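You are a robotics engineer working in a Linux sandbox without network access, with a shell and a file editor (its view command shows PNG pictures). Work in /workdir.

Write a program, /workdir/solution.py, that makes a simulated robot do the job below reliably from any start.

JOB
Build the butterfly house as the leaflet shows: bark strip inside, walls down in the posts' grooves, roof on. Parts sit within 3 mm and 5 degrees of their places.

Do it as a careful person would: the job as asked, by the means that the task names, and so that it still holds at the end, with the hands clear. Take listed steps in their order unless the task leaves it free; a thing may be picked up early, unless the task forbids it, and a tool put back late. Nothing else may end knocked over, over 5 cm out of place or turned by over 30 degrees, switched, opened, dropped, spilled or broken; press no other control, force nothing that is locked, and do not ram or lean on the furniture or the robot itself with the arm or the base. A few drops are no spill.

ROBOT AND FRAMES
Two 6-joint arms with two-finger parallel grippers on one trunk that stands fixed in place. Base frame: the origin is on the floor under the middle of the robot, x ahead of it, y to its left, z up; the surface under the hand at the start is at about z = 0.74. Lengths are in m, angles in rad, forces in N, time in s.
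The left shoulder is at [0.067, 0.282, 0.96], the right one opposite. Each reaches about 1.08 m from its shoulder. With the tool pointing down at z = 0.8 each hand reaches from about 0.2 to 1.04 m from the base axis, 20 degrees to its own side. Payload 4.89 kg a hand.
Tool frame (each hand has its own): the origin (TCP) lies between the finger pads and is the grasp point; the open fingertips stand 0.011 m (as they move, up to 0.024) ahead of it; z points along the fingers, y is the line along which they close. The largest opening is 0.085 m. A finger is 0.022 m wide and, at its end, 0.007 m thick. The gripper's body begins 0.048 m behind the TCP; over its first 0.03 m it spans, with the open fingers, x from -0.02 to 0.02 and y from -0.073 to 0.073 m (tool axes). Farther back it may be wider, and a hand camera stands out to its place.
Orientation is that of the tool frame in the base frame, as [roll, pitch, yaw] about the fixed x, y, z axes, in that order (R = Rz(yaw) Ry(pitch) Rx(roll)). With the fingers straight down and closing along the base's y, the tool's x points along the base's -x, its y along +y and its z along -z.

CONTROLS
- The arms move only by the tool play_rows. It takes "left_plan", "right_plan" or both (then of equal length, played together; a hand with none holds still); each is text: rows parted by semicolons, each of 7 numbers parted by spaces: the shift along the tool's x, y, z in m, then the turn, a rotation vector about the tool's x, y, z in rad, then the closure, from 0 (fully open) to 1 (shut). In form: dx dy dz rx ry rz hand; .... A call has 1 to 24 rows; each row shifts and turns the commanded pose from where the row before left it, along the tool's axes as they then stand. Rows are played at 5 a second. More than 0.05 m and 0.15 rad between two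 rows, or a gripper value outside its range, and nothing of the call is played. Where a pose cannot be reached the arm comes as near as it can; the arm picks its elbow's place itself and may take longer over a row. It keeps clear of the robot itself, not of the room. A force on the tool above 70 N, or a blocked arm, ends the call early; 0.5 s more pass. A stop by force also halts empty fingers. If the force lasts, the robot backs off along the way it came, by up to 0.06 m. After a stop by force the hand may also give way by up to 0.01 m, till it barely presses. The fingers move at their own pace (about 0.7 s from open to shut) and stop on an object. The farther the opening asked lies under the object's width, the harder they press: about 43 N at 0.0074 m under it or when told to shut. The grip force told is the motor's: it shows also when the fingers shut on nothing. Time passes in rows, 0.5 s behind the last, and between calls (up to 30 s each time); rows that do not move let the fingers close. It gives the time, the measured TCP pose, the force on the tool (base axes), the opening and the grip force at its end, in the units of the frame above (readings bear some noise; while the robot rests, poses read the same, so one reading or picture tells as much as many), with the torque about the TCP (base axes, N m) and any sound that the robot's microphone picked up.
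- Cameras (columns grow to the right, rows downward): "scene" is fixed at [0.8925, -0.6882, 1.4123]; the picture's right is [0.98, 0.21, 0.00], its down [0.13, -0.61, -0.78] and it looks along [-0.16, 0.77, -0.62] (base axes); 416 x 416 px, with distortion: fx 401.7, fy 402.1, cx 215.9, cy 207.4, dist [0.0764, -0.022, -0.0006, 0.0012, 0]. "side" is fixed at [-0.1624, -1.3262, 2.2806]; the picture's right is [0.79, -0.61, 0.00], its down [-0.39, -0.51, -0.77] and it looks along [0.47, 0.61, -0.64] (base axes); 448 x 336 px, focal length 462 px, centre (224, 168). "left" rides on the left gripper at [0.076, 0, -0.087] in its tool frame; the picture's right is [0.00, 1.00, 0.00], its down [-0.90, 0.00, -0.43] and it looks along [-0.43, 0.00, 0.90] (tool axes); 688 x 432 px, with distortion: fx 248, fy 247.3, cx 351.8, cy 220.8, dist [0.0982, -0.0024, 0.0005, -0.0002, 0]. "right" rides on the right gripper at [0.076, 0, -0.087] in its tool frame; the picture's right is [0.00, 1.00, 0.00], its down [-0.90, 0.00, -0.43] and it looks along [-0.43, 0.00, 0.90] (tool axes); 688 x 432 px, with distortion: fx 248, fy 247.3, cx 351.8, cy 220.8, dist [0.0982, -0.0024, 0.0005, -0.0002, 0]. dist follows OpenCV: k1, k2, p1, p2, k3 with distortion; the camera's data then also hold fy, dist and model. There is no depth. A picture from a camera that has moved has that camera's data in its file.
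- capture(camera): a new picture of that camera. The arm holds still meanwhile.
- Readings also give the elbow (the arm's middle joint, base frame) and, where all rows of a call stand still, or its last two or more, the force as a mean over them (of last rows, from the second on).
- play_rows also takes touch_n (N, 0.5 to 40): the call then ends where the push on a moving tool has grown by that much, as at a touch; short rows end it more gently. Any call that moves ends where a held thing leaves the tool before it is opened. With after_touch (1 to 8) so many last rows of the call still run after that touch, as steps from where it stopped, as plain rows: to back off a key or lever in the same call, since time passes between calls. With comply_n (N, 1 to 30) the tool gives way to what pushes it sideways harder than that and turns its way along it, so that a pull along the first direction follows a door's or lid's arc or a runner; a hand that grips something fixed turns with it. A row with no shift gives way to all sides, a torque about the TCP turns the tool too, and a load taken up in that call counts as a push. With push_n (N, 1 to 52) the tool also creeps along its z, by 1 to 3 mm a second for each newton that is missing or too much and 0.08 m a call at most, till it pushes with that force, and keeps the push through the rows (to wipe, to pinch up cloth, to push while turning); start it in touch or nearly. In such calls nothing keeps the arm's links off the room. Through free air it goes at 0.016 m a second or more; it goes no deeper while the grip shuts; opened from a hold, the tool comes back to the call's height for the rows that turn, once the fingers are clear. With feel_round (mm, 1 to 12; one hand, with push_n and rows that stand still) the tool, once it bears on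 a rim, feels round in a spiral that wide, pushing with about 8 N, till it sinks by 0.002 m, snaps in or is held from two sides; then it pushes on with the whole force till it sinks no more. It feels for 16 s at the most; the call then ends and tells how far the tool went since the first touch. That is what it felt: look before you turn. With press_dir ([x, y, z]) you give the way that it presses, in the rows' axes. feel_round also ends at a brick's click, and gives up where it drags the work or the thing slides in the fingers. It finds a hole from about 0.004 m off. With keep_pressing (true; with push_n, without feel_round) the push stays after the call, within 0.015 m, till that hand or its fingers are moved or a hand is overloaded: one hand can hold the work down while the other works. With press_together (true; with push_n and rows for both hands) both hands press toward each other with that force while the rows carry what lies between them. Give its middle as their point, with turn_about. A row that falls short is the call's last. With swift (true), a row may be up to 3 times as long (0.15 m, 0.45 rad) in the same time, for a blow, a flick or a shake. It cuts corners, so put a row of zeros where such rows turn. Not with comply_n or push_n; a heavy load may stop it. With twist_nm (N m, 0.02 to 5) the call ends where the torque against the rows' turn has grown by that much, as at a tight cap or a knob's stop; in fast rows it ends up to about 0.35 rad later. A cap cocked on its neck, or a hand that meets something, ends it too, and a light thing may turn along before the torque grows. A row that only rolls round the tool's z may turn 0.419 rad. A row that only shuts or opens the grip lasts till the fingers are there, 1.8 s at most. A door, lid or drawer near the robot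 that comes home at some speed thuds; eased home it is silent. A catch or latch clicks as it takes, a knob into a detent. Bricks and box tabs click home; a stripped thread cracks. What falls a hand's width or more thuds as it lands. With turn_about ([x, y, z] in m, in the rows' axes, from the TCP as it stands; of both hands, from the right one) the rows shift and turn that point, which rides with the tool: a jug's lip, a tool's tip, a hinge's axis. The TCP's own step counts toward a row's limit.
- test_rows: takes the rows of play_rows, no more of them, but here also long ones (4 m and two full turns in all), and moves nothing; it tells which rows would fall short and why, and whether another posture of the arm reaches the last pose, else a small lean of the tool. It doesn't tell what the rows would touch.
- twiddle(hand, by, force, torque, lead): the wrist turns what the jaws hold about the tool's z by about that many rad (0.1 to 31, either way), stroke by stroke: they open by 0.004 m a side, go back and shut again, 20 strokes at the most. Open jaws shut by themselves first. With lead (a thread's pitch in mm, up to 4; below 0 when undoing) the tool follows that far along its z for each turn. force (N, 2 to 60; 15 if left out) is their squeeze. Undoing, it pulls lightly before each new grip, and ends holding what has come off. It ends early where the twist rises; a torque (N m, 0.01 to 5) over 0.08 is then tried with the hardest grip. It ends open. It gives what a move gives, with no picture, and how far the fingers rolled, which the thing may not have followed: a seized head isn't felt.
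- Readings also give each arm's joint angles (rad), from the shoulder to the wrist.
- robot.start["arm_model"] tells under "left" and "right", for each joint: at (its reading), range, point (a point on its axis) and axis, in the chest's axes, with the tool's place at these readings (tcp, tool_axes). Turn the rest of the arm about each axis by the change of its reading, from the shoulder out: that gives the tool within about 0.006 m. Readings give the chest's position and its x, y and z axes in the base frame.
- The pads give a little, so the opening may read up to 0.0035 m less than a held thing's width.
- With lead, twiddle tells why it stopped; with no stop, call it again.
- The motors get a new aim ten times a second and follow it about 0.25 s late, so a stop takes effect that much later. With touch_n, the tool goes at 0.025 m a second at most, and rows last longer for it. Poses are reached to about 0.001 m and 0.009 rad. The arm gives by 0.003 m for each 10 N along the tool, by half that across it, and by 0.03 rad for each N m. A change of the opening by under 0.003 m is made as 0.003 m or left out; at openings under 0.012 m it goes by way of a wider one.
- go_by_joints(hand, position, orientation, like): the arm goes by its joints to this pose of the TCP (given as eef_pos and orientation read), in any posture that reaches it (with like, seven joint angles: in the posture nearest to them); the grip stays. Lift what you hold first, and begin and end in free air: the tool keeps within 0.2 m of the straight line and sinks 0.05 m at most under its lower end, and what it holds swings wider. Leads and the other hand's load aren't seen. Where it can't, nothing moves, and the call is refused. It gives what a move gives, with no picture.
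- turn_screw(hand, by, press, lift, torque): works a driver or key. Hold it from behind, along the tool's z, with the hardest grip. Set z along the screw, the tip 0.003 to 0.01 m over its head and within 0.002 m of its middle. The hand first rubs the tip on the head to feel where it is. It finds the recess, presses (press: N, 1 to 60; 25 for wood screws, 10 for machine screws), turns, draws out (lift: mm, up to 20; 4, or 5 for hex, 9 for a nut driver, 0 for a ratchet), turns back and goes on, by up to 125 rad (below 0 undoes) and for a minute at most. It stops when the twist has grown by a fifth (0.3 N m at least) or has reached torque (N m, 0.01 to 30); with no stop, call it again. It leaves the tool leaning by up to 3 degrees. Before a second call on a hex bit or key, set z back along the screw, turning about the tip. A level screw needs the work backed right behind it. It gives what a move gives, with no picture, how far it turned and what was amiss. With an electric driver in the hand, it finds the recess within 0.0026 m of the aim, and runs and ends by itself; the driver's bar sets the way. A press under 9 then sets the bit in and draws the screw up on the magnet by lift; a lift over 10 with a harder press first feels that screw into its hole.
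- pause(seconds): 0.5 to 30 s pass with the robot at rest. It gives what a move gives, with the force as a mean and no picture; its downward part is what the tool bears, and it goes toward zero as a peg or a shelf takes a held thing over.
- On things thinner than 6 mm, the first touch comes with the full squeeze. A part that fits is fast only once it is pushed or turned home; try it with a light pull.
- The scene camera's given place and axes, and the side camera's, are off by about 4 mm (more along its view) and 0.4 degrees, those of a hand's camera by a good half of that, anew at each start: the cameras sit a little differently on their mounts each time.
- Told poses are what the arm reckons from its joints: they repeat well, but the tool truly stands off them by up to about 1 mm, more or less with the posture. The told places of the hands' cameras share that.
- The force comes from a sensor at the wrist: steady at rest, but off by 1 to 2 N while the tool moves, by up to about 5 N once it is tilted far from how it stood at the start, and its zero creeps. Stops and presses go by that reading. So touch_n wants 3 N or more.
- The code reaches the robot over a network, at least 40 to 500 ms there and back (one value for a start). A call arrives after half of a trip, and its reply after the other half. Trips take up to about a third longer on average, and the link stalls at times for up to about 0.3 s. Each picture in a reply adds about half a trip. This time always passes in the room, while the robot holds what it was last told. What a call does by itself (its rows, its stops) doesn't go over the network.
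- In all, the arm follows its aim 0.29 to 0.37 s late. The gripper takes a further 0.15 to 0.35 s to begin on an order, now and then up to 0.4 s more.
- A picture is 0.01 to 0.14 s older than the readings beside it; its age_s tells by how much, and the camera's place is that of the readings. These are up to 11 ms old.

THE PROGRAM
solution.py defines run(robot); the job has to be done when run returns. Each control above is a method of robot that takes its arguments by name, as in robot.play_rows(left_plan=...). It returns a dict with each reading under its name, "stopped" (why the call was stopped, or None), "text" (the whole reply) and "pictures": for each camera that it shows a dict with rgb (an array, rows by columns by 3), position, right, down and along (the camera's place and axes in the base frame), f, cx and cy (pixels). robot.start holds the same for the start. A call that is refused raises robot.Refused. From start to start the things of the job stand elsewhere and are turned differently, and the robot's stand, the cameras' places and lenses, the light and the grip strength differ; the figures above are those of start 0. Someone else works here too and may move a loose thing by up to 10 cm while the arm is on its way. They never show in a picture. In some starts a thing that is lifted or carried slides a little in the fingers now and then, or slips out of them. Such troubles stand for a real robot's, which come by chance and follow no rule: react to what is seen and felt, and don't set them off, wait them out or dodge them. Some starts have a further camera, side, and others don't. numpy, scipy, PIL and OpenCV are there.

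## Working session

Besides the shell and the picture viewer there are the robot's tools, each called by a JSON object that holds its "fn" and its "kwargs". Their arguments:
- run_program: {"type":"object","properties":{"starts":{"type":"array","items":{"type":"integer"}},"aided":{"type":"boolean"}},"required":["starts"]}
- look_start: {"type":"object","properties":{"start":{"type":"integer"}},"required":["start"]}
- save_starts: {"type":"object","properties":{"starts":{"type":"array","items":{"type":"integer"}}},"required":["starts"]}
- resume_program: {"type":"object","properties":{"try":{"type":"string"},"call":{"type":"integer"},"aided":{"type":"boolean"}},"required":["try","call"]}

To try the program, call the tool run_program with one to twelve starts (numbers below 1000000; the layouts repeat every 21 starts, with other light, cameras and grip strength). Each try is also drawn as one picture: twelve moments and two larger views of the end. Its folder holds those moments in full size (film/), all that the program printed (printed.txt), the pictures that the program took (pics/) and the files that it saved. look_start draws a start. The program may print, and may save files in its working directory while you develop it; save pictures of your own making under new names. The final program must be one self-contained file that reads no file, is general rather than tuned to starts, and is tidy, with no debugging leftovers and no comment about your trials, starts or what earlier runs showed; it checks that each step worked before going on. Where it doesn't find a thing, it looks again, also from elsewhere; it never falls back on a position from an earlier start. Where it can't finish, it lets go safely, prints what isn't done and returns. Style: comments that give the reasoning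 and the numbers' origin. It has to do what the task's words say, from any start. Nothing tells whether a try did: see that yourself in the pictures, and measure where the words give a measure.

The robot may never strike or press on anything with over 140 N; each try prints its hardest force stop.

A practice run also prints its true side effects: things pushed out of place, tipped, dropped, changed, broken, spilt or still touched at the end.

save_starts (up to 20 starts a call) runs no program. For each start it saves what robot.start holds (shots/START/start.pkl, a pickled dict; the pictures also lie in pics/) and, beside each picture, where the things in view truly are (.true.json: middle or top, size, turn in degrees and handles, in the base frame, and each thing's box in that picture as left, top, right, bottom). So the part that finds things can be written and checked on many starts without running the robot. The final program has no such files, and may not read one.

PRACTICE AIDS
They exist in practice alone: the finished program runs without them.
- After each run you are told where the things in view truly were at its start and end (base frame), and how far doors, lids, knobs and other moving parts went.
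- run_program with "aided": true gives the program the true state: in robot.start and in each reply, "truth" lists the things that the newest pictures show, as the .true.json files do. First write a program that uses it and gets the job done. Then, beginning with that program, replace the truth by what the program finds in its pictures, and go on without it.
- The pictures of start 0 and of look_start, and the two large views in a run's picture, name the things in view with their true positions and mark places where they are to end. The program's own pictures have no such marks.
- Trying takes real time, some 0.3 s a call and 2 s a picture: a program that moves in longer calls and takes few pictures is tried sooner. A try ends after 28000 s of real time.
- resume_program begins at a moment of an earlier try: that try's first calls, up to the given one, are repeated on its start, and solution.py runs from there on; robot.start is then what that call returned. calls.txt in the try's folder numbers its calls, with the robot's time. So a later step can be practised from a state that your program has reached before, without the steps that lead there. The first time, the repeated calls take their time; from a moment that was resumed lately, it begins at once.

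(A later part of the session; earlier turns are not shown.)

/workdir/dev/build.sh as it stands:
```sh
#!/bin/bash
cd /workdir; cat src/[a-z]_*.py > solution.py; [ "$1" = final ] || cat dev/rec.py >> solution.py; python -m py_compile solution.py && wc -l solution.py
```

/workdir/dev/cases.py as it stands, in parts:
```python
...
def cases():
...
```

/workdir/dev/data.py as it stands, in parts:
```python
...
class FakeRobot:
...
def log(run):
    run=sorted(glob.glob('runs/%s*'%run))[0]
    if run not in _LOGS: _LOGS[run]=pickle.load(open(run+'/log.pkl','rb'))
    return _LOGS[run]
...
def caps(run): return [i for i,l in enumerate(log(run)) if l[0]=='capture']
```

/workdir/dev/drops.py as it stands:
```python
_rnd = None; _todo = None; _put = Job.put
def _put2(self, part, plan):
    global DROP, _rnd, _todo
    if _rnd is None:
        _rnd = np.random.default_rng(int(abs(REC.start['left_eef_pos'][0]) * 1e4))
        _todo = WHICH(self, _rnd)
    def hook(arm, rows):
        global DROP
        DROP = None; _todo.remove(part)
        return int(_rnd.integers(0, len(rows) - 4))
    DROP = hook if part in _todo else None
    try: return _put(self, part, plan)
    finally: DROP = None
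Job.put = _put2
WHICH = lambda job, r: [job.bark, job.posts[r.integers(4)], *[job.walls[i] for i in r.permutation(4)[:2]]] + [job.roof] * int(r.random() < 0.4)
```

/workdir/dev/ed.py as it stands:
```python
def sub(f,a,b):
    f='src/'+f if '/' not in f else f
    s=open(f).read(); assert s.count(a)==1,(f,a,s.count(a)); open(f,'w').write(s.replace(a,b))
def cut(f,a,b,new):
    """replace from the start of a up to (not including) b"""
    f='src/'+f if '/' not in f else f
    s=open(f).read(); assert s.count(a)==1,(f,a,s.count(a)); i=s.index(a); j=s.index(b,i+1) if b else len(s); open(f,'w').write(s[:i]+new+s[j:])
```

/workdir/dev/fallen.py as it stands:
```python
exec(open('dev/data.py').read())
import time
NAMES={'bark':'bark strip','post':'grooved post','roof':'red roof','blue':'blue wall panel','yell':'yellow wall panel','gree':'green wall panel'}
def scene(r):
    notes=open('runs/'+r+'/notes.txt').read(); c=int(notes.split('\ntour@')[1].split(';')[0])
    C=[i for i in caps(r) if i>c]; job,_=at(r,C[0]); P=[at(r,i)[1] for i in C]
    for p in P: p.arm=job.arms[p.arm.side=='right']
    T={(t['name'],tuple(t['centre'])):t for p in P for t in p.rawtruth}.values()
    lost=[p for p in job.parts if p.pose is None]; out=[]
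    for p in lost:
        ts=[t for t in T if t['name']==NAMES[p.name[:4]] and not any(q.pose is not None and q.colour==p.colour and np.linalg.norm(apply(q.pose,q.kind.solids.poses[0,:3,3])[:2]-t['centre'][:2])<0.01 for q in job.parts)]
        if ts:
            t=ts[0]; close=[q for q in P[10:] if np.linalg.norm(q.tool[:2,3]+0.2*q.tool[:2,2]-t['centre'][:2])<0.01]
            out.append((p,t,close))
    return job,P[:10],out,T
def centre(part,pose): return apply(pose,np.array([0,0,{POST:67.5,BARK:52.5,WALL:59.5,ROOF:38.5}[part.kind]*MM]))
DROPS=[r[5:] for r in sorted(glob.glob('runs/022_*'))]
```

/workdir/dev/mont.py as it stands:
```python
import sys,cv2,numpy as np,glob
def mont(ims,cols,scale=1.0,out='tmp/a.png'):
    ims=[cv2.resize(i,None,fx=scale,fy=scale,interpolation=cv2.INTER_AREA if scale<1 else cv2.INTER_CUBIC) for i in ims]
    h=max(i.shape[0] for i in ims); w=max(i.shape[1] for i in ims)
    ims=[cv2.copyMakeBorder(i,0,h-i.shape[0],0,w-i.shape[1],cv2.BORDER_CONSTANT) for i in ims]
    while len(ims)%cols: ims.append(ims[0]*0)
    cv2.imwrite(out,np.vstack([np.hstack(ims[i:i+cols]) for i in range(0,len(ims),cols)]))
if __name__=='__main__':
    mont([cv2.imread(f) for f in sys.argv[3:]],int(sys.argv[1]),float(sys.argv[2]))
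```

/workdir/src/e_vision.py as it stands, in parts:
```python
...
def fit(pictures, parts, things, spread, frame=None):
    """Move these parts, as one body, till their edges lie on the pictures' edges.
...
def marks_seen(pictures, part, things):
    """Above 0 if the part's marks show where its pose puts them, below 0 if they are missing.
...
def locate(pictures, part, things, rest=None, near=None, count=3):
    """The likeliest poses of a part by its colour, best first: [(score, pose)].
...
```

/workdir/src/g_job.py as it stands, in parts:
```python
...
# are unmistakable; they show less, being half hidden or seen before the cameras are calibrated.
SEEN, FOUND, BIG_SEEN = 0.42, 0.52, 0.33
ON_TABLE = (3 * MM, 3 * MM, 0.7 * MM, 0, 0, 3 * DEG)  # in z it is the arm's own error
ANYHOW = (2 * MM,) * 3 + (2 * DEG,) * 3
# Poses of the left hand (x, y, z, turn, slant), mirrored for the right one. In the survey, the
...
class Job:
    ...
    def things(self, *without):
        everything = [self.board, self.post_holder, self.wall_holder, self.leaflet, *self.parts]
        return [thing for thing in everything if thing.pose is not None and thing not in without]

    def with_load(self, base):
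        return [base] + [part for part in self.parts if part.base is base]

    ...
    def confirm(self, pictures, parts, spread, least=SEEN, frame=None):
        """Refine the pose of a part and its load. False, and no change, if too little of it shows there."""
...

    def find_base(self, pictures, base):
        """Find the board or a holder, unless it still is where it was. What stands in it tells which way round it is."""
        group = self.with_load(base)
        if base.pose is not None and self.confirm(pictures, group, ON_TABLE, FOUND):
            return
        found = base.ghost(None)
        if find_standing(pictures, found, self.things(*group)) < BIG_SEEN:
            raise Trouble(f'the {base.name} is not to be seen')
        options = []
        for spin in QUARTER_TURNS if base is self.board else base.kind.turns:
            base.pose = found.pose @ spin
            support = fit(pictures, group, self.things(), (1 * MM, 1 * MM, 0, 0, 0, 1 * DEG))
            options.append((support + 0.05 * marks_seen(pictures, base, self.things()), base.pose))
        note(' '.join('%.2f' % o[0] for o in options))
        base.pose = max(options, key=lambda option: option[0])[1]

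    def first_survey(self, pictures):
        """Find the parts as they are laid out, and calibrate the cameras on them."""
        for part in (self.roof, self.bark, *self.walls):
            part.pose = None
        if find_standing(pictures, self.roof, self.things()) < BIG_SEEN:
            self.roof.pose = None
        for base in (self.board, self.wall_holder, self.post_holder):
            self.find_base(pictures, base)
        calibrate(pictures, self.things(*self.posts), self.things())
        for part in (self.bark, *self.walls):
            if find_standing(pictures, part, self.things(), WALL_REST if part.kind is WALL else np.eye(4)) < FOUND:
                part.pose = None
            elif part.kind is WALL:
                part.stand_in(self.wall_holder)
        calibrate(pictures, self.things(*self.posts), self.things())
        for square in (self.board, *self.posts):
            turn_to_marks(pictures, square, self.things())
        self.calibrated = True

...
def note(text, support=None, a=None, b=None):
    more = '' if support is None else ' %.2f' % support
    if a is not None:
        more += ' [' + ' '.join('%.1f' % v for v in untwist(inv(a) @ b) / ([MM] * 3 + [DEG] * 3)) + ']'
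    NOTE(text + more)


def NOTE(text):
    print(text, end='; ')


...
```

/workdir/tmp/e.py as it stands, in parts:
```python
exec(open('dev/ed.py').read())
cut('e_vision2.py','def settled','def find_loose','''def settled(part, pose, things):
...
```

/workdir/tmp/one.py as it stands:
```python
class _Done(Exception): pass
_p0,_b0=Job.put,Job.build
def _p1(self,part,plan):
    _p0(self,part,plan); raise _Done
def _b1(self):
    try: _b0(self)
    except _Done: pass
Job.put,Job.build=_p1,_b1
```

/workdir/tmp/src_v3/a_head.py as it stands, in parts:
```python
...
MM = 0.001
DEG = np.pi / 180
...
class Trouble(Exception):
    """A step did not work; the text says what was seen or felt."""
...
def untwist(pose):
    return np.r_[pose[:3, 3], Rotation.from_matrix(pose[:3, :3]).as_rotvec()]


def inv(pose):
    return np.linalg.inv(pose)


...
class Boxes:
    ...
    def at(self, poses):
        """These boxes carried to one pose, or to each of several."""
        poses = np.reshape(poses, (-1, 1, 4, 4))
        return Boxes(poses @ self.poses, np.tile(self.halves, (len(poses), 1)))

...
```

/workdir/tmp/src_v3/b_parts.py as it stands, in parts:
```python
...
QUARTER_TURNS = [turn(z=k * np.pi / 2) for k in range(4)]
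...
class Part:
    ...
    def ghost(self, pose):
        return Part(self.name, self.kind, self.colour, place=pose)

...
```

```bash
cd /workdir && cut -c1-420 runs/029_start12/notes.txt; python - <<'E'
exec(open('dev/data.py').read())
for i,(n,kw,r) in enumerate(log('029_start12')):
    if 'push_n' in kw: print(i,kw['push_n'],r['t'],r['stopped'],r['right_wrist_force'],r['text'][-300:])
E
python dev/resume.py 027_start2 464 tmp/one.py
```

```text
survey@0; floor b 0.75 [-0.0 0.1 -0.1 0.0 0.0 0.0]; wall ho 0.77 [0.2 0.0 -0.0 0.0 0.0 0.0]; post ho 0.73 [0.1 -0.1 -0.0 0.0 0.0 -0.0]; 
bark strip right cost 1.0 w 45 z [ 0.82  0.57 -0.  ] drag [0.6   0.956 0.017 0.76 ]@25; 
survey@34; floor b 0.74 [-0.4 -0.8 -0.5 0.0 0.0 -0.0]; wall ho 0.71 [0.1 0.7 -0.6 0.0 0.0 -0.0]; post ho 0.66 [-0.8 0.5 -0.2 0.0 0.0 0.2]; 
stray bark strip guesses 1@60; 1.32/0.12 0.99/-0.05; loose 0.66 at [0.96  0.015 0.76 ] up [ 0.39 -0.92 -0.  ]; 
bark strip left cost 4.7 w 12 z [0.87 0.   0.5 ] passed@75; 
bark strip right cost 0.3 w 12 z [-0.09  0.   -1.  ] [1. 1.]@75; bark st 0.63 [0.1 -0.5 -0.2 -0.1 0.0 0.0]; w 0.5; held 0.70 [0.3 -0.2 2.2 -0.0 0.3 -0.1]; bark st 0.63 [-2.0 -0.3 0.2 0.0 1.0 -0.3]; held 0.63 [0.1 0.0 0.1 0.0 -0.6 -0.1]; floor b 0.84 [0.1 0.7 1.0 0.0 0.0 0.0]; touch 1 err -1.9 F 0.3; slide 1 h -8.5 F [-1.3  0.7 -0.4]; home 1 0.2 F [-1.  -0.2  1.2]; floor b 0.82 [2.1 2.5 0.0 0.0 0.0 -0.1]; bark st 0.64
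30 7.7 337.2 None [4.9, -0.7, 6.3] sp_force: 0.8
right_joint angles: [0.276, 1.239, 0.0, 0.737, 2.574, 1.398, -0.251]
right_elbow: [0.4449, -0.3039, 1.0978]
right joints allow a turn about the tool's z of: [3.316, -2.793]
chest position: [-0.0001, -0.0002, 0.9599]
chest axes: [[1.0, 0.0, 0.0002], [0.0, 1.0, 0.0], [-0.0002, 0.0, 1.0]]
1927 solution.py
```

{"fn": "resume_program", "kwargs": {"try": "027_start2", "call": 464, "aided": true}}

```text
start 2: the program ran to its end; ended at 1451 s after 121 calls; force stops 0; side effects: none; picture: runs/030_start2/film.png
truly, at the start (base frame, m): cedar floor board middle [0.79, -0.114, 0.75], turned 83.0 degrees; grooved post middle [0.903, 0.38, 0.822], turned 104.0 degrees; grooved post middle [0.916, 0.326, 0.822], turned -166.0 degrees; grooved post middle [0.929, 0.273, 0.822], turned 104.0 degrees; grooved post middle [0.943, 0.219, 0.822], turned 14.0 degrees; bark strip middle [0.933, 0.029, 0.792], turned 95.0 degrees; yellow wall panel middle [0.75, -0.311, 0.807], turned -86.0 degrees; green wall panel middle [0.758, -0.431, 0.807], turned -86.0 degrees; green wall panel middle [0.86, -0.304, 0.807], turned -86.0 degrees; blue wall panel middle [0.868, -0.424, 0.807], turned -86.0 degrees; red roof middle [0.734, 0.21, 0.778], turned 102.0 degrees; post holder middle [0.931, 0.268, 0.755], turned -76.0 degrees
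truly, at the end (base frame, m): cedar floor board middle [0.735, -0.033, 0.75], turned 84.0 degrees; grooved post middle [0.686, -0.073, 0.812], turned -7.0 degrees; grooved post middle [0.695, 0.016, 0.812], turned -97.0 degrees; grooved post middle [0.785, 0.007, 0.812], turned 174.0 degrees; grooved post middle [0.776, -0.083, 0.812], turned 84.0 degrees; bark strip middle [0.735, -0.033, 0.797], turned -96.0 degrees; yellow wall panel middle [0.781, -0.037, 0.819], turned -96.0 degrees; green wall panel middle [0.741, 0.012, 0.819], turned -5.0 degrees; green wall panel middle [0.731, -0.078, 0.819], turned 174.0 degrees; blue wall panel middle [0.691, -0.028, 0.819], turned -95.0 degrees; red roof middle [0.734, 0.21, 0.778], turned 102.0 degrees
Not done, still to go in: roof.
calls 122 pictures 29 cpu 21
```

```bash
cd /workdir && cat > tmp/t12.py <<'E'
exec(open('dev/cases.py').read())
import re
def surveys(pattern):
    for run in [r[5:] for r in sorted(glob.glob('runs/'+pattern))]:
        n=open('runs/%s/notes.txt'%run).read()
        for c0 in map(int,re.findall(r'survey@(\d+)',n)):
            C=[c for c in caps(run) if c>c0][:10]
            if len(C)<10 or C[-1]-c0>35: continue
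            job,_=at(run,C[-1],after=True); P=[at(run,c)[1] for c in C]
            for p in P: p.arm=job.arms[p.arm.side=='right']
            if job.board.pose is not None: yield run,c0,job,P
if __name__=='__main__':
  n=0
  for run,c0,job,P in itertools.chain(surveys('028_start45'),surveys('028_start38'),surveys('027_start7'),surveys('027_start14')):
    b=job.board; group=job.with_load(b)
    if len(group)<4: continue
    n+=1
    if n%2!=int(sys.argv[1]): continue
    pose=b.pose; s0=fit(P,group,job.things(),ON_TABLE); b.pose=pose; out=[]
    for score,cand in locate(P,b.ghost(None),job.things(*group),np.eye(4)):
        best=[]
        for spin in QUARTER_TURNS:
            b.pose=cand@spin; best.append((fit(P,group,job.things(),(6*MM,6*MM,0,0,0,4*DEG)),np.linalg.norm(b.pose[:2,3]-pose[:2,3])/MM,abs(untwist(inv(pose)@b.pose)[5])/DEG))
        out.append('%.2f d%.0f -> %.2f d%.0f a%.0f'%(score,np.linalg.norm(cand[:2,3]-pose[:2,3])/MM,*max(best)))
    print(run,c0,len(group),'%.2f'%s0,' | '.join(out))
E
export OMP_NUM_THREADS=1; python tmp/t12.py 0 > tmp/o0 2>&1 & python tmp/t12.py 1 > tmp/o1 2>&1; wait; cat tmp/o0 tmp/o1
```

```text
028_start45 239 8 0.71 0.23 d11 -> 0.67 d0 a0 | 0.17 d60 -> 0.08 d50 a122 | 0.15 d66 -> 0.15 d74 a91
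028_start45 333 8 0.52 0.13 d2 -> 0.49 d0 a0 | 0.09 d68 -> 0.12 d57 a28 | 0.07 d67 -> 0.16 d46 a148
028_start45 404 8 0.67 0.23 d70 -> 0.11 d67 a127 | 0.21 d1 -> 0.66 d0 a0 | 0.14 d75 -> 0.12 d77 a160
027_start7 241 6 0.65 0.35 d2 -> 0.64 d0 a180 | 0.16 d66 -> 0.13 d79 a5 | 0.14 d56 -> 0.12 d66 a180
027_start7 669 10 0.69 0.11 d86 -> 0.05 d83 a138 | 0.07 d29 -> 0.09 d26 a32 | 0.05 d100 -> 0.04 d108 a45
027_start14 376 8 0.68 0.17 d4 -> 0.67 d0 a0 | 0.09 d98 -> 0.25 d90 a90 | 0.08 d59 -> 0.13 d74 a180
028_start45 196 8 0.55 0.13 d3 -> 0.51 d0 a0 | 0.10 d70 -> 0.15 d65 a56 | 0.10 d67 -> 0.17 d46 a148
028_start45 286 8 0.67 0.22 d3 -> 0.67 d0 a0 | 0.16 d68 -> 0.10 d69 a128 | 0.13 d55 -> 0.10 d51 a132
028_start45 357 8 0.71 0.23 d2 -> 0.70 d0 a0 | 0.19 d56 -> 0.09 d53 a149 | 0.09 d56 -> 0.08 d47 a16
028_start38 502 10 0.74 0.17 d6 -> 0.71 d0 a0 | 0.13 d101 -> 0.23 d90 a180 | 0.07 d76 -> 0.05 d67 a78
027_start7 551 8 0.57 0.14 d3 -> 0.54 d0 a0 | 0.12 d72 -> 0.08 d65 a51 | 0.08 d56 -> 0.10 d56 a88
027_start14 260 6 0.72 0.33 d2 -> 0.72 d0 a0 | 0.17 d56 -> 0.14 d58 a97 | 0.16 d79 -> 0.08 d68 a49
027_start14 510 10 0.66 0.17 d72 -> 0.07 d68 a137 | 0.17 d71 -> 0.06 d63 a130 | 0.16 d7 -> 0.65 d0 a0
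```

```bash
cd /workdir && python - <<'E'
exec(open('dev/ed.py').read())
cut('g_job.py','    def find_base(self, pictures, base):','    def first_survey','''    def find_base(self, pictures, base):
        """Find the board or a holder, unless it still is where it was. What stands in it hides
        much of its colour, but adds edges and tells which way round it is."""
        group, before, options = self.with_load(base), base.pose, []
        if before is not None and self.confirm(pictures, group, ON_TABLE, FOUND):
            return
        guesses = locate(pictures, base.ghost(None), self.things(*group), np.eye(4), count=5)
        spins = QUARTER_TURNS if base is self.board else base.kind.turns
        for (score, pose), spin in itertools.product(guesses, spins):
            base.pose = pose @ spin
            support = fit(pictures, group, self.things(), (6 * MM, 6 * MM, 0, 0, 0, 3 * DEG))
            score += support + 0.05 * marks_seen(pictures, base, self.things())
            options.append((score, support, base.pose))
        _, support, base.pose = max(options, key=lambda option: option[0])
        note('%s %.2f' % (base.name, support))
        if support < BIG_SEEN:
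            base.pose = before
            raise Trouble(f'the {base.name} is not to be seen')

''')
E
cat > tmp/t13.py <<'E'
exec(open('dev/cases.py').read())
notes=[]; NOTE=notes.append
runs=[r[5:] for r in sorted(glob.glob('runs/021_*')+glob.glob('runs/022_*')+glob.glob('runs/028_*'))]
seen=set(); n=0
for run in runs:
    k=int(run.split('start')[1])
    if k in seen: continue
    seen.add(k); n+=1
    if n%2!=int(sys.argv[1]): continue
    C=caps(run); ref,_=at(run,C[10]); P=[at(run,c)[1] for c in C[:10]]
    job=Job(FakeRobot(log(run)[0][2]))
    for p in P: p.arm=job.arms[p.arm.side=='right']
    notes.clear(); t=time.time()
    try: job.first_survey(P)
    except Trouble as e: print(run,e); continue
    worst=0
    for a,b in zip([job.board,job.post_holder,job.wall_holder,job.roof,job.bark,*job.posts,job.walls[0],job.walls[3]],[ref.board,ref.post_holder,ref.wall_holder,ref.roof,ref.bark,*ref.posts,ref.walls[0],ref.walls[3]]):
        if a.pose is None or b.pose is None: print(' none',a.name); continue
        worst=max(worst,np.linalg.norm(a.pose[:3,3]-b.pose[:3,3])/MM,min(abs(untwist(inv(a.pose@s)@b.pose)[5]) for s in a.kind.turns)/DEG)
    print(run,'worst %.1f'%worst,[x[-4:] for x in notes[1:4]],'%.0fs'%(time.time()-t))
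E
export OMP_NUM_THREADS=1; python tmp/t13.py 0 > tmp/o0 2>&1 & python tmp/t13.py 1 > tmp/o1 2>&1; wait; cat tmp/o0 tmp/o1
```

```text
021_start1 worst 0.4 ['0.46', '0.40', '0.48'] 32s
021_start12 the post holder is not to be seen
021_start2 worst 0.4 ['0.42', '0.40', '0.38'] 33s
021_start6 worst 0.4 ['0.51', '0.39', '0.49'] 35s
021_start9 worst 0.6 ['0.49', '0.35', '0.35'] 36s
022_start13 worst 0.9 ['0.44', '0.46', '0.34'] 33s
022_start19 the wall holder is not to be seen
022_start5 worst 1.0 ['0.60', '0.44', '0.53'] 35s
028_start38 worst 0.0 ['0.66', '0.53', '0.54'] 34s
028_start43 worst 0.0 ['0.50', '0.47', '0.37'] 34s
028_start47 worst 0.0 ['0.46', '0.37', '0.45'] 34s
021_start0 the wall holder is not to be seen
021_start10 worst 0.4 ['0.49', '0.34', '0.41'] 35s
021_start14 worst 0.5 ['0.52', '0.38', '0.49'] 34s
021_start4 worst 0.4 ['0.58', '0.51', '0.41'] 35s
021_start7 worst 0.4 ['0.41', '0.43', '0.40'] 36s
022_start11 worst 0.4 ['0.55', '0.42', '0.50'] 33s
022_start16 worst 0.6 ['0.52', '0.42', '0.40'] 36s
022_start3 worst 0.5 ['0.52', '0.47', '0.38'] 33s
028_start36 worst 0.0 ['0.52', '0.43', '0.41'] 34s
028_start41 worst 0.1 ['0.54', '0.42', '0.38'] 35s
028_start45 worst 0.0 ['0.46', '0.44', '0.39'] 32s
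```

```bash
cd /workdir && python - <<'E'
exec(open('dev/ed.py').read())
sub('g_job.py','''            score += support + 0.05 * marks_seen(pictures, base, self.things())
            options.append((score, support, base.pose))
        _, support, base.pose = max(options, key=lambda option: option[0])
        note('%s %.2f' % (base.name, support))
        if support < BIG_SEEN:
''','''            options.append(((score + support) / 2, 0.025 * marks_seen(pictures, base, self.things()), base.pose))
        score, _, base.pose = max(options, key=lambda option: option[0] + option[1])
        note('%s %.2f' % (base.name, score))
        if score < BASE_FOUND:
''')
sub('g_job.py',"count=5)","count=4)")
sub('g_job.py',"SEEN, FOUND, BIG_SEEN = 0.42, 0.52, 0.33\n","SEEN, FOUND, BIG_SEEN = 0.42, 0.52, 0.33\nBASE_FOUND = 0.26  # the board gives 0.3 with the whole house on it, a wrong place 0.2\n")
E
sed -i 's/    if n%2!=int(sys.argv\[1\]): continue/    if n%2!=int(sys.argv[1]) or k not in (0,12,19,9,13,10): continue/' tmp/t13.py
export OMP_NUM_THREADS=1; python tmp/t13.py 0 > tmp/o0 2>&1 & python tmp/t13.py 1 > tmp/o1 2>&1; wait; cat tmp/o0 tmp/o1; dev/build.sh; cat dev/drops.py >> solution.py
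```

```text
021_start12 worst 0.6 ['0.60', '0.47', '0.39'] 31s
021_start9 worst 0.6 ['0.60', '0.41', '0.48'] 32s
022_start13 worst 0.9 ['0.57', '0.46', '0.47'] 32s
022_start19 worst 0.5 ['0.54', '0.42', '0.49'] 31s
021_start0 worst 0.8 ['0.57', '0.43', '0.48'] 31s
021_start10 worst 0.4 ['0.61', '0.45', '0.50'] 31s
1930 solution.py
```

{"fn": "run_program", "kwargs": {"starts": [15,17,20,21,22,24,25,26,29,30], "aided": true}}

```text
start 15: the program ran to its end; ended at 1488 s after 548 calls; force stops 0; side effects: none; picture: runs/031_start15/film.png
truly, at the start (base frame, m): cedar floor board middle [0.759, -0.074, 0.75], turned 3.0 degrees; grooved post middle [0.879, 0.338, 0.822], turned 91.0 degrees; grooved post middle [0.881, 0.283, 0.822], turned -179.0 degrees; grooved post middle [0.882, 0.228, 0.822], turned 91.0 degrees; grooved post middle [0.884, 0.173, 0.822], turned 1.0 degrees; bark strip middle [0.876, 0.013, 0.792], turned -178.0 degrees; yellow wall panel middle [0.812, -0.296, 0.807], turned -57.0 degrees; green wall panel middle [0.878, -0.396, 0.807], turned -57.0 degrees; green wall panel middle [0.904, -0.235, 0.807], turned -57.0 degrees; blue wall panel middle [0.97, -0.336, 0.807], turned -57.0 degrees; red roof middle [0.72, 0.183, 0.778], turned 121.0 degrees; wall holder middle [0.891, -0.316, 0.755], turned -57.0 degrees
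truly, at the end (base frame, m): cedar floor board middle [0.761, -0.071, 0.75], turned 3.0 degrees; grooved post middle [0.809, -0.114, 0.812], turned 93.0 degrees; grooved post middle [0.804, -0.024, 0.812], turned -177.0 degrees; grooved post middle [0.715, -0.028, 0.812], turned -87.0 degrees; grooved post middle [0.719, -0.118, 0.812], turned 3.0 degrees; bark strip middle [0.761, -0.071, 0.797], turned -177.0 degrees; yellow wall panel middle [0.763, -0.116, 0.819], turned -177.0 degrees; green wall panel middle [0.806, -0.068, 0.819], turned 93.0 degrees; green wall panel middle [0.717, -0.072, 0.819], turned 92.0 degrees; blue wall panel middle [0.759, -0.026, 0.819], turned 3.0 degrees; red roof middle [0.761, -0.07, 0.906], turned 3.0 degrees
Setback: the bark strip slipped out of the left hand.
Setback: the post 1 slipped out of the left hand.
Setback: the green wall 2 slipped out of the right hand.
Setback: the yellow wall slipped out of the right hand.
The butterfly house is built.
calls 549 pictures 122 cpu 181

start 17: the program ran to its end; ended at 2206 s after 704 calls; force stops 0; side effects: none; picture: runs/031_start17/film.png
truly, at the start (base frame, m): cedar floor board middle [0.813, -0.001, 0.75], turned 66.0 degrees; grooved post middle [0.972, 0.374, 0.822], turned 81.0 degrees; grooved post middle [0.963, 0.32, 0.822], turned 171.0 degrees; grooved post middle [0.955, 0.265, 0.822], turned 81.0 degrees; grooved post middle [0.947, 0.211, 0.822], turned -9.0 degrees; bark strip middle [0.758, 0.183, 0.792], turned -155.0 degrees; yellow wall panel middle [0.741, -0.293, 0.807], turned -89.0 degrees; green wall panel middle [0.743, -0.413, 0.807], turned -89.0 degrees; green wall panel middle [0.851, -0.292, 0.807], turned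 -89.0 degrees; blue wall panel middle [0.853, -0.412, 0.807], turned -89.0 degrees; red roof middle [0.778, 0.349, 0.778], turned -49.0 degrees; wall holder middle [0.797, -0.352, 0.755], turned -89.0 degrees
truly, at the end (base frame, m): cedar floor board middle [0.823, -0.071, 0.75], turned 55.0 degrees; grooved post middle [0.914, -0.197, 0.752], turned 49.0 degrees; grooved post middle [0.984, -0.196, 0.752], turned 5.0 degrees; grooved post middle [0.76, -0.082, 0.813], turned -35.0 degrees; grooved post middle [0.813, -0.007, 0.813], turned -125.0 degrees; bark strip middle [0.828, -0.059, 0.805], turned -126.0 degrees; yellow wall panel middle [0.717, 0.106, 0.743], turned 162.0 degrees; green wall panel middle [0.857, -0.033, 0.819], turned -31.0 degrees; green wall panel middle [0.808, -0.149, 0.763], turned 166.0 degrees; blue wall panel middle [0.785, -0.046, 0.82], turned 55.0 degrees; red roof middle [0.778, 0.349, 0.778], turned -49.0 degrees; post holder middle [0.954, 0.26, 0.755], turned -99.0 degrees; wall holder middle [0.797, -0.352, 0.755], turned -89.0 degrees
Setback: the bark strip slipped out of the left hand.
Setback: the post 2 slipped out of the left hand.
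Setback: the blue wall slipped out of the right hand.
Setback: the green wall 2 slipped out of the right hand.
Setback: the house is not where it was.
Setback: the floor board is not to be seen.
Setback: the floor board is not to be seen.
Setback: the yellow wall does not go in.
Setback: the house is not where it was.
Setback: the floor board is not to be seen.
Setback: the floor board is not to be seen.
Setback: the house is not where it was.
Setback: the house is not where it was.
Setback: the floor board is not to be seen.
Setback: the floor board is not to be seen.
Setback: the floor board is not to be seen.
Setback: the floor board is not to be seen.
While clearing the hands: the yellow wall does not stand where it was put.
Not done, still to go in: yellow wall, roof.
calls 705 pictures 174 cpu 284

start 20: the simulator could not run this start; take another

start 21: the program ran to its end; ended at 1594 s after 601 calls; force stops 0; side effects: none; picture: runs/031_start21/film.png
truly, at the start (base frame, m): cedar floor board middle [0.692, -0.128, 0.75], turned -171.0 degrees; grooved post middle [0.907, 0.353, 0.822], turned 80.0 degrees; grooved post middle [0.897, 0.299, 0.822], turned 170.0 degrees; grooved post middle [0.887, 0.245, 0.822], turned 80.0 degrees; grooved post middle [0.877, 0.191, 0.822], turned -10.0 degrees; bark strip middle [0.971, 0.344, 0.792], turned 119.0 degrees; yellow wall panel middle [0.852, -0.127, 0.807], turned -102.0 degrees; green wall panel middle [0.827, -0.245, 0.807], turned -102.0 degrees; green wall panel middle [0.96, -0.15, 0.807], turned -102.0 degrees; blue wall panel middle [0.934, -0.268, 0.807], turned -102.0 degrees; red roof middle [0.708, 0.226, 0.778], turned 126.0 degrees; post holder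 middle [0.886, 0.24, 0.755], turned -100.0 degrees; wall holder middle [0.893, -0.197, 0.755], turned -102.0 degrees
truly, at the end (base frame, m): cedar floor board middle [0.691, -0.127, 0.75], turned -170.0 degrees; grooved post middle [0.727, -0.075, 0.812], turned -170.0 degrees; grooved post middle [0.655, -0.18, 0.812], turned 10.0 degrees; grooved post middle [0.744, -0.163, 0.813], turned 101.0 degrees; grooved post middle [0.638, -0.091, 0.813], turned -80.0 degrees; bark strip middle [0.691, -0.127, 0.797], turned -169.0 degrees; yellow wall panel middle [0.682, -0.083, 0.819], turned -170.0 degrees; green wall panel middle [0.735, -0.119, 0.819], turned -80.0 degrees; green wall panel middle [0.647, -0.135, 0.819], turned -79.0 degrees; blue wall panel middle [0.699, -0.172, 0.819], turned -170.0 degrees; red roof middle [0.692, -0.127, 0.907], turned 100.0 degrees
Setback: the bark strip slipped out of the left hand.
Setback: the post 3 slipped out of the left hand.
Setback: the post 4 slipped out of the left hand.
Setback: the green wall 2 slipped out of the right hand.
Setback: the yellow wall slipped out of the right hand.
Setback: the roof slipped out of the left hand.
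Setback: the roof slipped out of the left hand.
The butterfly house is built.
calls 602 pictures 149 cpu 200

start 22: the simulator could not run this start; take another

start 24: the program ran to its end; ended at 1655 s after 621 calls; force stops 0; side effects: none; picture: runs/031_start24/film.png
truly, at the start (base frame, m): cedar floor board middle [0.719, 0.004, 0.75], turned -5.0 degrees; grooved post middle [0.897, 0.355, 0.822], turned 93.0 degrees; grooved post middle [0.9, 0.3, 0.822], turned -177.0 degrees; grooved post middle [0.902, 0.245, 0.822], turned 93.0 degrees; grooved post middle [0.905, 0.19, 0.822], turned 3.0 degrees; bark strip middle [0.922, 0.044, 0.792], turned -134.0 degrees; yellow wall panel middle [0.797, -0.28, 0.807], turned -83.0 degrees; green wall panel middle [0.81, -0.399, 0.807], turned -83.0 degrees; green wall panel middle [0.906, -0.268, 0.807], turned -83.0 degrees; blue wall panel middle [0.92, -0.387, 0.807], turned -83.0 degrees; red roof middle [0.737, 0.203, 0.778], turned 14.0 degrees; wall holder middle [0.858, -0.333, 0.755], turned -83.0 degrees
truly, at the end (base frame, m): cedar floor board middle [0.722, 0.009, 0.75], turned -5.0 degrees; grooved post middle [0.673, -0.031, 0.812], turned -6.0 degrees; grooved post middle [0.771, 0.05, 0.812], turned 175.0 degrees; grooved post middle [0.682, 0.058, 0.812], turned -96.0 degrees; grooved post middle [0.763, -0.04, 0.812], turned 85.0 degrees; bark strip middle [0.722, 0.009, 0.797], turned 175.0 degrees; yellow wall panel middle [0.726, 0.053, 0.819], turned 175.0 degrees; green wall panel middle [0.678, 0.014, 0.819], turned -95.0 degrees; blue wall panel middle [0.718, -0.035, 0.819], turned -5.0 degrees; red roof middle [0.722, 0.009, 0.906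], turned 84.0 degrees
Setback: the bark strip slipped out of the right hand.
Setback: the post 1 slipped out of the left hand.
Setback: the green wall 1 slipped out of the right hand.
Setback: the green wall 2 slipped out of the right hand.
Setback: the yellow wall is not where it was.
Setback: the roof slipped out of the left hand.
The butterfly house is built.
calls 622 pictures 141 cpu 189

start 25: the program ran to its end; ended at 1596 s after 567 calls; force stops 0; side effects: none; picture: runs/031_start25/film.png
truly, at the start (base frame, m): cedar floor board middle [0.73, -0.008, 0.75], turned -119.0 degrees; grooved post middle [0.902, 0.337, 0.822], turned 99.0 degrees; grooved post middle [0.911, 0.282, 0.822], turned -171.0 degrees; grooved post middle [0.92, 0.228, 0.822], turned 99.0 degrees; grooved post middle [0.929, 0.174, 0.822], turned 9.0 degrees; bark strip middle [1.019, 0.093, 0.792], turned 141.0 degrees; yellow wall panel middle [0.824, -0.215, 0.807], turned -100.0 degrees; green wall panel middle [0.804, -0.333, 0.807], turned -100.0 degrees; green wall panel middle [0.933, -0.233, 0.807], turned -100.0 degrees; blue wall panel middle [0.913, -0.352, 0.807], turned -100.0 degrees; red roof middle [0.726, 0.3, 0.778], turned 12.0 degrees; wall holder middle [0.868, -0.283, 0.755], turned -100.0 degrees
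truly, at the end (base frame, m): cedar floor board middle [0.727, -0.005, 0.75], turned -119.0 degrees; grooved post middle [0.666, -0.023, 0.812], turned -29.0 degrees; grooved post middle [0.709, 0.056, 0.812], turned -119.0 degrees; grooved post middle [0.788, 0.013, 0.812], turned 152.0 degrees; grooved post middle [0.745, -0.067, 0.812], turned 61.0 degrees; bark strip middle [0.727, -0.006, 0.797], turned 61.0 degrees; yellow wall panel middle [0.766, -0.028, 0.819], turned -118.0 degrees; green wall panel middle [0.705, -0.045, 0.819], turned 150.0 degrees; green wall panel middle [0.749, 0.034, 0.819], turned -28.0 degrees; blue wall panel middle [0.688, 0.017, 0.819], turned -119.0 degrees; red roof middle [0.727, -0.005, 0.906], turned -29.0 degrees
Setback: the bark strip slipped out of the left hand.
Setback: the post 2 slipped out of the left hand.
Setback: the blue wall slipped out of the right hand.
Setback: the green wall 2 slipped out of the right hand.
The butterfly house is built.
calls 568 pictures 132 cpu 190

start 26: the program ran to its end; ended at 2523 s after 888 calls; force stops 0; side effects: none; picture: runs/031_start26/film.png
truly, at the start (base frame, m): cedar floor board middle [0.802, 0.038, 0.75], turned -162.0 degrees; grooved post middle [0.899, 0.489, 0.822], turned 98.0 degrees; grooved post middle [0.907, 0.435, 0.822], turned -172.0 degrees; grooved post middle [0.914, 0.38, 0.822], turned 98.0 degrees; grooved post middle [0.922, 0.326, 0.822], turned 8.0 degrees; bark strip middle [1.026, 0.338, 0.792], turned 122.0 degrees; yellow wall panel middle [0.781, -0.175, 0.807], turned -93.0 degrees; green wall panel middle [0.775, -0.295, 0.807], turned -93.0 degrees; green wall panel middle [0.891, -0.181, 0.807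], turned -93.0 degrees; blue wall panel middle [0.885, -0.301, 0.807], turned -93.0 degrees; red roof middle [0.752, 0.297, 0.778], turned 69.0 degrees; wall holder middle [0.833, -0.238, 0.755], turned -93.0 degrees; post holder middle [0.915, 0.375, 0.755], turned -82.0 degrees
truly, at the end (base frame, m): cedar floor board middle [0.795, 0.036, 0.75], turned -162.0 degrees; grooved post middle [0.824, 0.093, 0.812], turned -162.0 degrees; grooved post middle [0.738, 0.065, 0.812], turned -71.0 degrees; grooved post middle [0.852, 0.007, 0.812], turned 108.0 degrees; grooved post middle [0.766, -0.021, 0.812], turned 18.0 degrees; bark strip middle [0.795, 0.036, 0.797], turned -162.0 degrees; yellow wall panel middle [0.81, -0.007, 0.819], turned 18.0 degrees; green wall panel middle [0.838, 0.049, 0.819], turned 109.0 degrees; green wall panel middle [0.753, 0.022, 0.819], turned -73.0 degrees; blue wall panel middle [0.781, 0.079, 0.819], turned -162.0 degrees; red roof middle [0.796, 0.036, 0.906], turned 108.0 degrees
Setback: the bark strip slipped out of the left hand.
Setback: the post 3 slipped out of the left hand.
Setback: the green wall 1 slipped out of the right hand.
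Setback: the yellow wall slipped out of the right hand.
Setback: the yellow wall is not to be seen.
Setback: the roof slipped out of the left hand.
The butterfly house is built.
calls 889 pictures 225 cpu 295

start 29: the program ran to its end; ended at 2749 s after 948 calls; force stops 0; side effects: none; picture: runs/031_start29/film.png
truly, at the start (base frame, m): cedar floor board middle [0.769, -0.032, 0.75], turned 77.0 degrees; grooved post middle [0.915, 0.354, 0.822], turned 106.0 degrees; grooved post middle [0.93, 0.301, 0.822], turned -164.0 degrees; grooved post middle [0.945, 0.248, 0.822], turned 106.0 degrees; grooved post middle [0.96, 0.195, 0.822], turned 16.0 degrees; bark strip middle [0.839, 0.141, 0.792], turned -143.0 degrees; yellow wall panel middle [0.692, -0.246, 0.807], turned -85.0 degrees; green wall panel middle [0.703, -0.365, 0.807], turned -85.0 degrees; green wall panel middle [0.802, -0.236, 0.807], turned -85.0 degrees; blue wall panel middle [0.812, -0.356, 0.807], turned -85.0 degrees; red roof middle [0.738, 0.299, 0.778], turned -107.0 degrees; wall holder middle [0.752, -0.301, 0.755], turned -85.0 degrees
truly, at the end (base frame, m): cedar floor board middle [0.761, -0.033, 0.75], turned 79.0 degrees; grooved post middle [0.726, 0.02, 0.812], turned -101.0 degrees; grooved post middle [0.708, -0.069, 0.812], turned -11.0 degrees; grooved post middle [0.814, 0.002, 0.812], turned 169.0 degrees; grooved post middle [0.796, -0.086, 0.812], turned 79.0 degrees; bark strip middle [0.761, -0.033, 0.797], turned -101.0 degrees; yellow wall panel middle [0.805, -0.043, 0.819], turned 79.0 degrees; green wall panel middle [0.753, -0.078, 0.819], turned 169.0 degrees; green wall panel middle [0.77, 0.011, 0.819],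 turned 168.0 degrees; blue wall panel middle [0.716, -0.025, 0.819], turned -101.0 degrees; red roof middle [0.699, 0.125, 0.775], turned -176.0 degrees
Setback: the bark strip slipped out of the left hand.
Setback: the post 1 slipped out of the left hand.
Setback: the blue wall slipped out of the right hand.
Setback: the green wall 1 slipped out of the right hand.
Setback: the roof slipped out of the left hand.
Setback: the roof is not to be seen.
Setback: the roof is not to be seen.
Setback: the roof is not to be seen.
Setback: the roof is not to be seen.
Setback: the jaws closed to 0 mm on the roof.
Setback: the jaws closed to 0 mm on the roof.
Setback: the jaws closed to 0 mm on the roof.
Setback: the jaws closed to 0 mm on the roof.
Setback: the jaws closed to 0 mm on the roof.
Setback: the jaws closed to 0 mm on the roof.
Setback: the jaws closed to 0 mm on the roof.
Setback: the jaws closed to 0 mm on the roof.
Not done, still to go in: roof.
calls 949 pictures 269 cpu 275

start 30: the program ran to its end; ended at 1888 s after 697 calls; force stops 0; side effects: none; picture: runs/031_start30/film.png
truly, at the start (base frame, m): cedar floor board middle [0.81, -0.057, 0.75], turned 84.0 degrees; grooved post middle [0.931, 0.347, 0.822], turned 86.0 degrees; grooved post middle [0.928, 0.292, 0.822], turned 176.0 degrees; grooved post middle [0.924, 0.237, 0.822], turned 86.0 degrees; grooved post middle [0.921, 0.183, 0.822], turned -4.0 degrees; bark strip middle [0.665, 0.007, 0.792], turned 35.0 degrees; yellow wall panel middle [0.888, -0.262, 0.807], turned -106.0 degrees; green wall panel middle [0.854, -0.377, 0.807], turned -106.0 degrees; green wall panel middle [0.993, -0.293, 0.807], turned -106.0 degrees; blue wall panel middle [0.959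, -0.409, 0.807], turned -106.0 degrees; red roof middle [0.763, 0.151, 0.778], turned -93.0 degrees; post holder middle [0.924, 0.232, 0.755], turned -94.0 degrees; wall holder middle [0.924, -0.335, 0.755], turned -106.0 degrees
truly, at the end (base frame, m): cedar floor board middle [0.808, -0.059, 0.75], turned 85.0 degrees; grooved post middle [0.76, -0.1, 0.812], turned -5.0 degrees; grooved post middle [0.767, -0.011, 0.812], turned -95.0 degrees; grooved post middle [0.857, -0.018, 0.812], turned 175.0 degrees; grooved post middle [0.85, -0.108, 0.812], turned 85.0 degrees; yellow wall panel middle [0.764, -0.056, 0.819], turned 85.0 degrees; green wall panel middle [0.813, -0.015, 0.819], turned 175.0 degrees; green wall panel middle [0.804, -0.104, 0.819], turned 176.0 degrees; blue wall panel middle [0.853, -0.063, 0.819], turned 85.0 degrees; red roof middle [0.809, -0.059, 0.906], turned -5.0 degrees
Setback: the bark strip slipped out of the left hand.
Setback: no grip on the bark strip is in reach.
Setback: the post 4 slipped out of the left hand.
Setback: the blue wall slipped out of the right hand.
Setback: the blue wall does not go in.
Setback: the blue wall does not go in.
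Setback: the yellow wall slipped out of the right hand.
Setback: the roof slipped out of the left hand.
The butterfly house is built.
calls 698 pictures 157 cpu 199
```

```bash
cd /workdir; ls runs/031_start2[02] 2>&1 | head; grep -n "" runs/031_start17/notes.txt | cut -c1-420 | sed -n 20,36p
```

```text
runs/031_start20:
notes.txt
pics
printed.txt
solution.py

runs/031_start22:
notes.txt
pics
printed.txt
20:survey@271; floor b 0.68 [0.7 -0.4 -0.3 0.0 0.0 0.0]; wall ho 0.74 [0.4 0.3 0.3 0.0 0.0 -0.1]; post ho 0.74 [0.4 0.3 -0.2 0.0 0.0 -0.0]; 
21:stray blue wall guesses 0@296; 1.59/0.00 1.61/-0.00; loose 0.80 at [ 0.858 -0.44   0.809] up [ 0.04 -1.   -0.  ]; 
22:blue wall right cost 1.6 w 6 z [-0.64  0.   -0.77] [1. 0.]@309; blue wa 0.85 [-0.7 -0.2 0.1 -0.1 0.3 -0.0]; w 1.0; held 0.77 [0.8 0.3 1.2 -0.1 -0.2 -0.1]; floor b 0.61 [0.7 -0.3 -0.5 0.0 0.0 0.1]; peck -3.0 -0.2 h -17.4; home 1 -0.1 F [-0.1  0.6 -0.6]; floor b 0.56 [-0.2 -0.0 -0.2 0.0 0.0 -0.1]; blue wa 0.87 [-0.0 0.1 0.1 -0.1 -0.0 0.1]; 
23:green wall 1 right cost 0.7 w 6 z [ 0.26  0.   -0.97] [1. 0.]@331; green w 0.75 [0.6 0.5 0.1 0.3 -0.0 -0.3]; w 0.2; held 0.81 [0.5 -0.8 0.4 -0.0 0.2 0.0]; floor b 0.72 [-0.0 -0.1 0.4 0.0 0.0 0.1]; peck -3.4 -0.0 h -8.6; peck 1.0 0.4 h -18.5; home 1 0.5 F [0.2 0.1 1.1]; floor b 0.72 [-0.2 -0.2 0.3 0.0 0.0 0.0]; green w 0.82 [-0.0 0.0 -0.0 -0.1 0.0 0.1]; 
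24:green wall 2 right cost 1.1 w 6 z [ 0.57  0.   -0.82] [1. 0.]@354; green w 0.79 [-1.0 0.1 -0.1 0.3 0.1 -0.1]; w 0.2; DROP green wall 2; 
25:TROUBLE the green wall 2 slipped out of the right hand@363; 
26:survey@366; floor b 0.64 [-0.2 0.5 -0.1 0.0 0.0 -0.1]; wall ho 0.76 [-0.0 -0.2 -0.1 0.0 0.0 -0.0]; post ho 0.78 [-0.1 -0.2 -0.0 0.0 0.0 0.0]; 
27:stray green wall 2 guesses 0@390; 1.44/-0.19 1.42/0.20; loose 0.71 at [ 0.712 -0.447  0.768] up [-0.63 -0.74 -0.25]; 
28:green wall 2 right cost 6.1 w 79 z [0. 1. 0.] passed@405; 
29:green wall 2 left cost 1.6 w 6 z [ 0.57  0.   -0.82] [1. 0.]@405; green w 0.82 [-0.4 0.1 -0.2 0.0 0.1 0.0]; w 1.0; held 0.80 [-1.2 -0.4 0.8 -0.3 -0.2 -0.2]; green w 0.83 [0.6 0.0 0.8 -0.1 -0.2 -0.2]; held 0.78 [-0.7 -0.6 -1.0 0.0 0.0 0.1]; floor b 0.73 [-0.4 -0.0 0.4 0.0 0.0 0.0]; peck -3.6 0.4 h -8.6; peck 0.5 -0.6 h -17.6; home 1 0.2 F [ 0.6 -0.7  2.1]; floor b 0.74 [-0.2 0.1 -0.1 0.0 0.0 0.0]; green w 0.77 [-0.
30:yellow wall right cost 0.0 w 6 z [ 0.26  0.   -0.97] [-1.  0.]@441; yellow  0.78 [-0.2 -0.4 -0.0 -0.1 -0.0 -0.2]; w 1.0; held 0.75 [0.2 0.3 -0.1 -0.1 -0.2 -0.1]; floor b 0.77 [0.9 -0.4 -0.1 0.0 0.0 0.0]; peck 3.8 -0.0 h -7.8; peck -1.5 -0.5 h -8.6; peck -1.6 1.1 h -8.8; peck -2.5 -0.8 h -9.0; peck -4.3 -0.6 h -17.9; home 1 31.6 F [-0.1 -0.6 -0.1]; again; held 0.44 [0.1 -0.1 0.3 0.1 0.1 0.3]; floor b 0.10 [1.1 2.6 
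31:TROUBLE the house is not where it was@468; 
32:survey@468; floor b 0.12 [1.9 2.2 -1.2 0.0 0.0 2.4]; floor board 0.14; 
33:TROUBLE the floor board is not to be seen@480; 
34:survey@480; floor b 0.14 [1.8 2.6 -0.6 0.0 0.0 -4.9]; floor board 0.14; 
35:TROUBLE the floor board is not to be seen@492; 
36:survey@492; floor b 0.14 [4.4 7.0 0.3 0.0 0.0 6.3]; floor board 0.39; 
```

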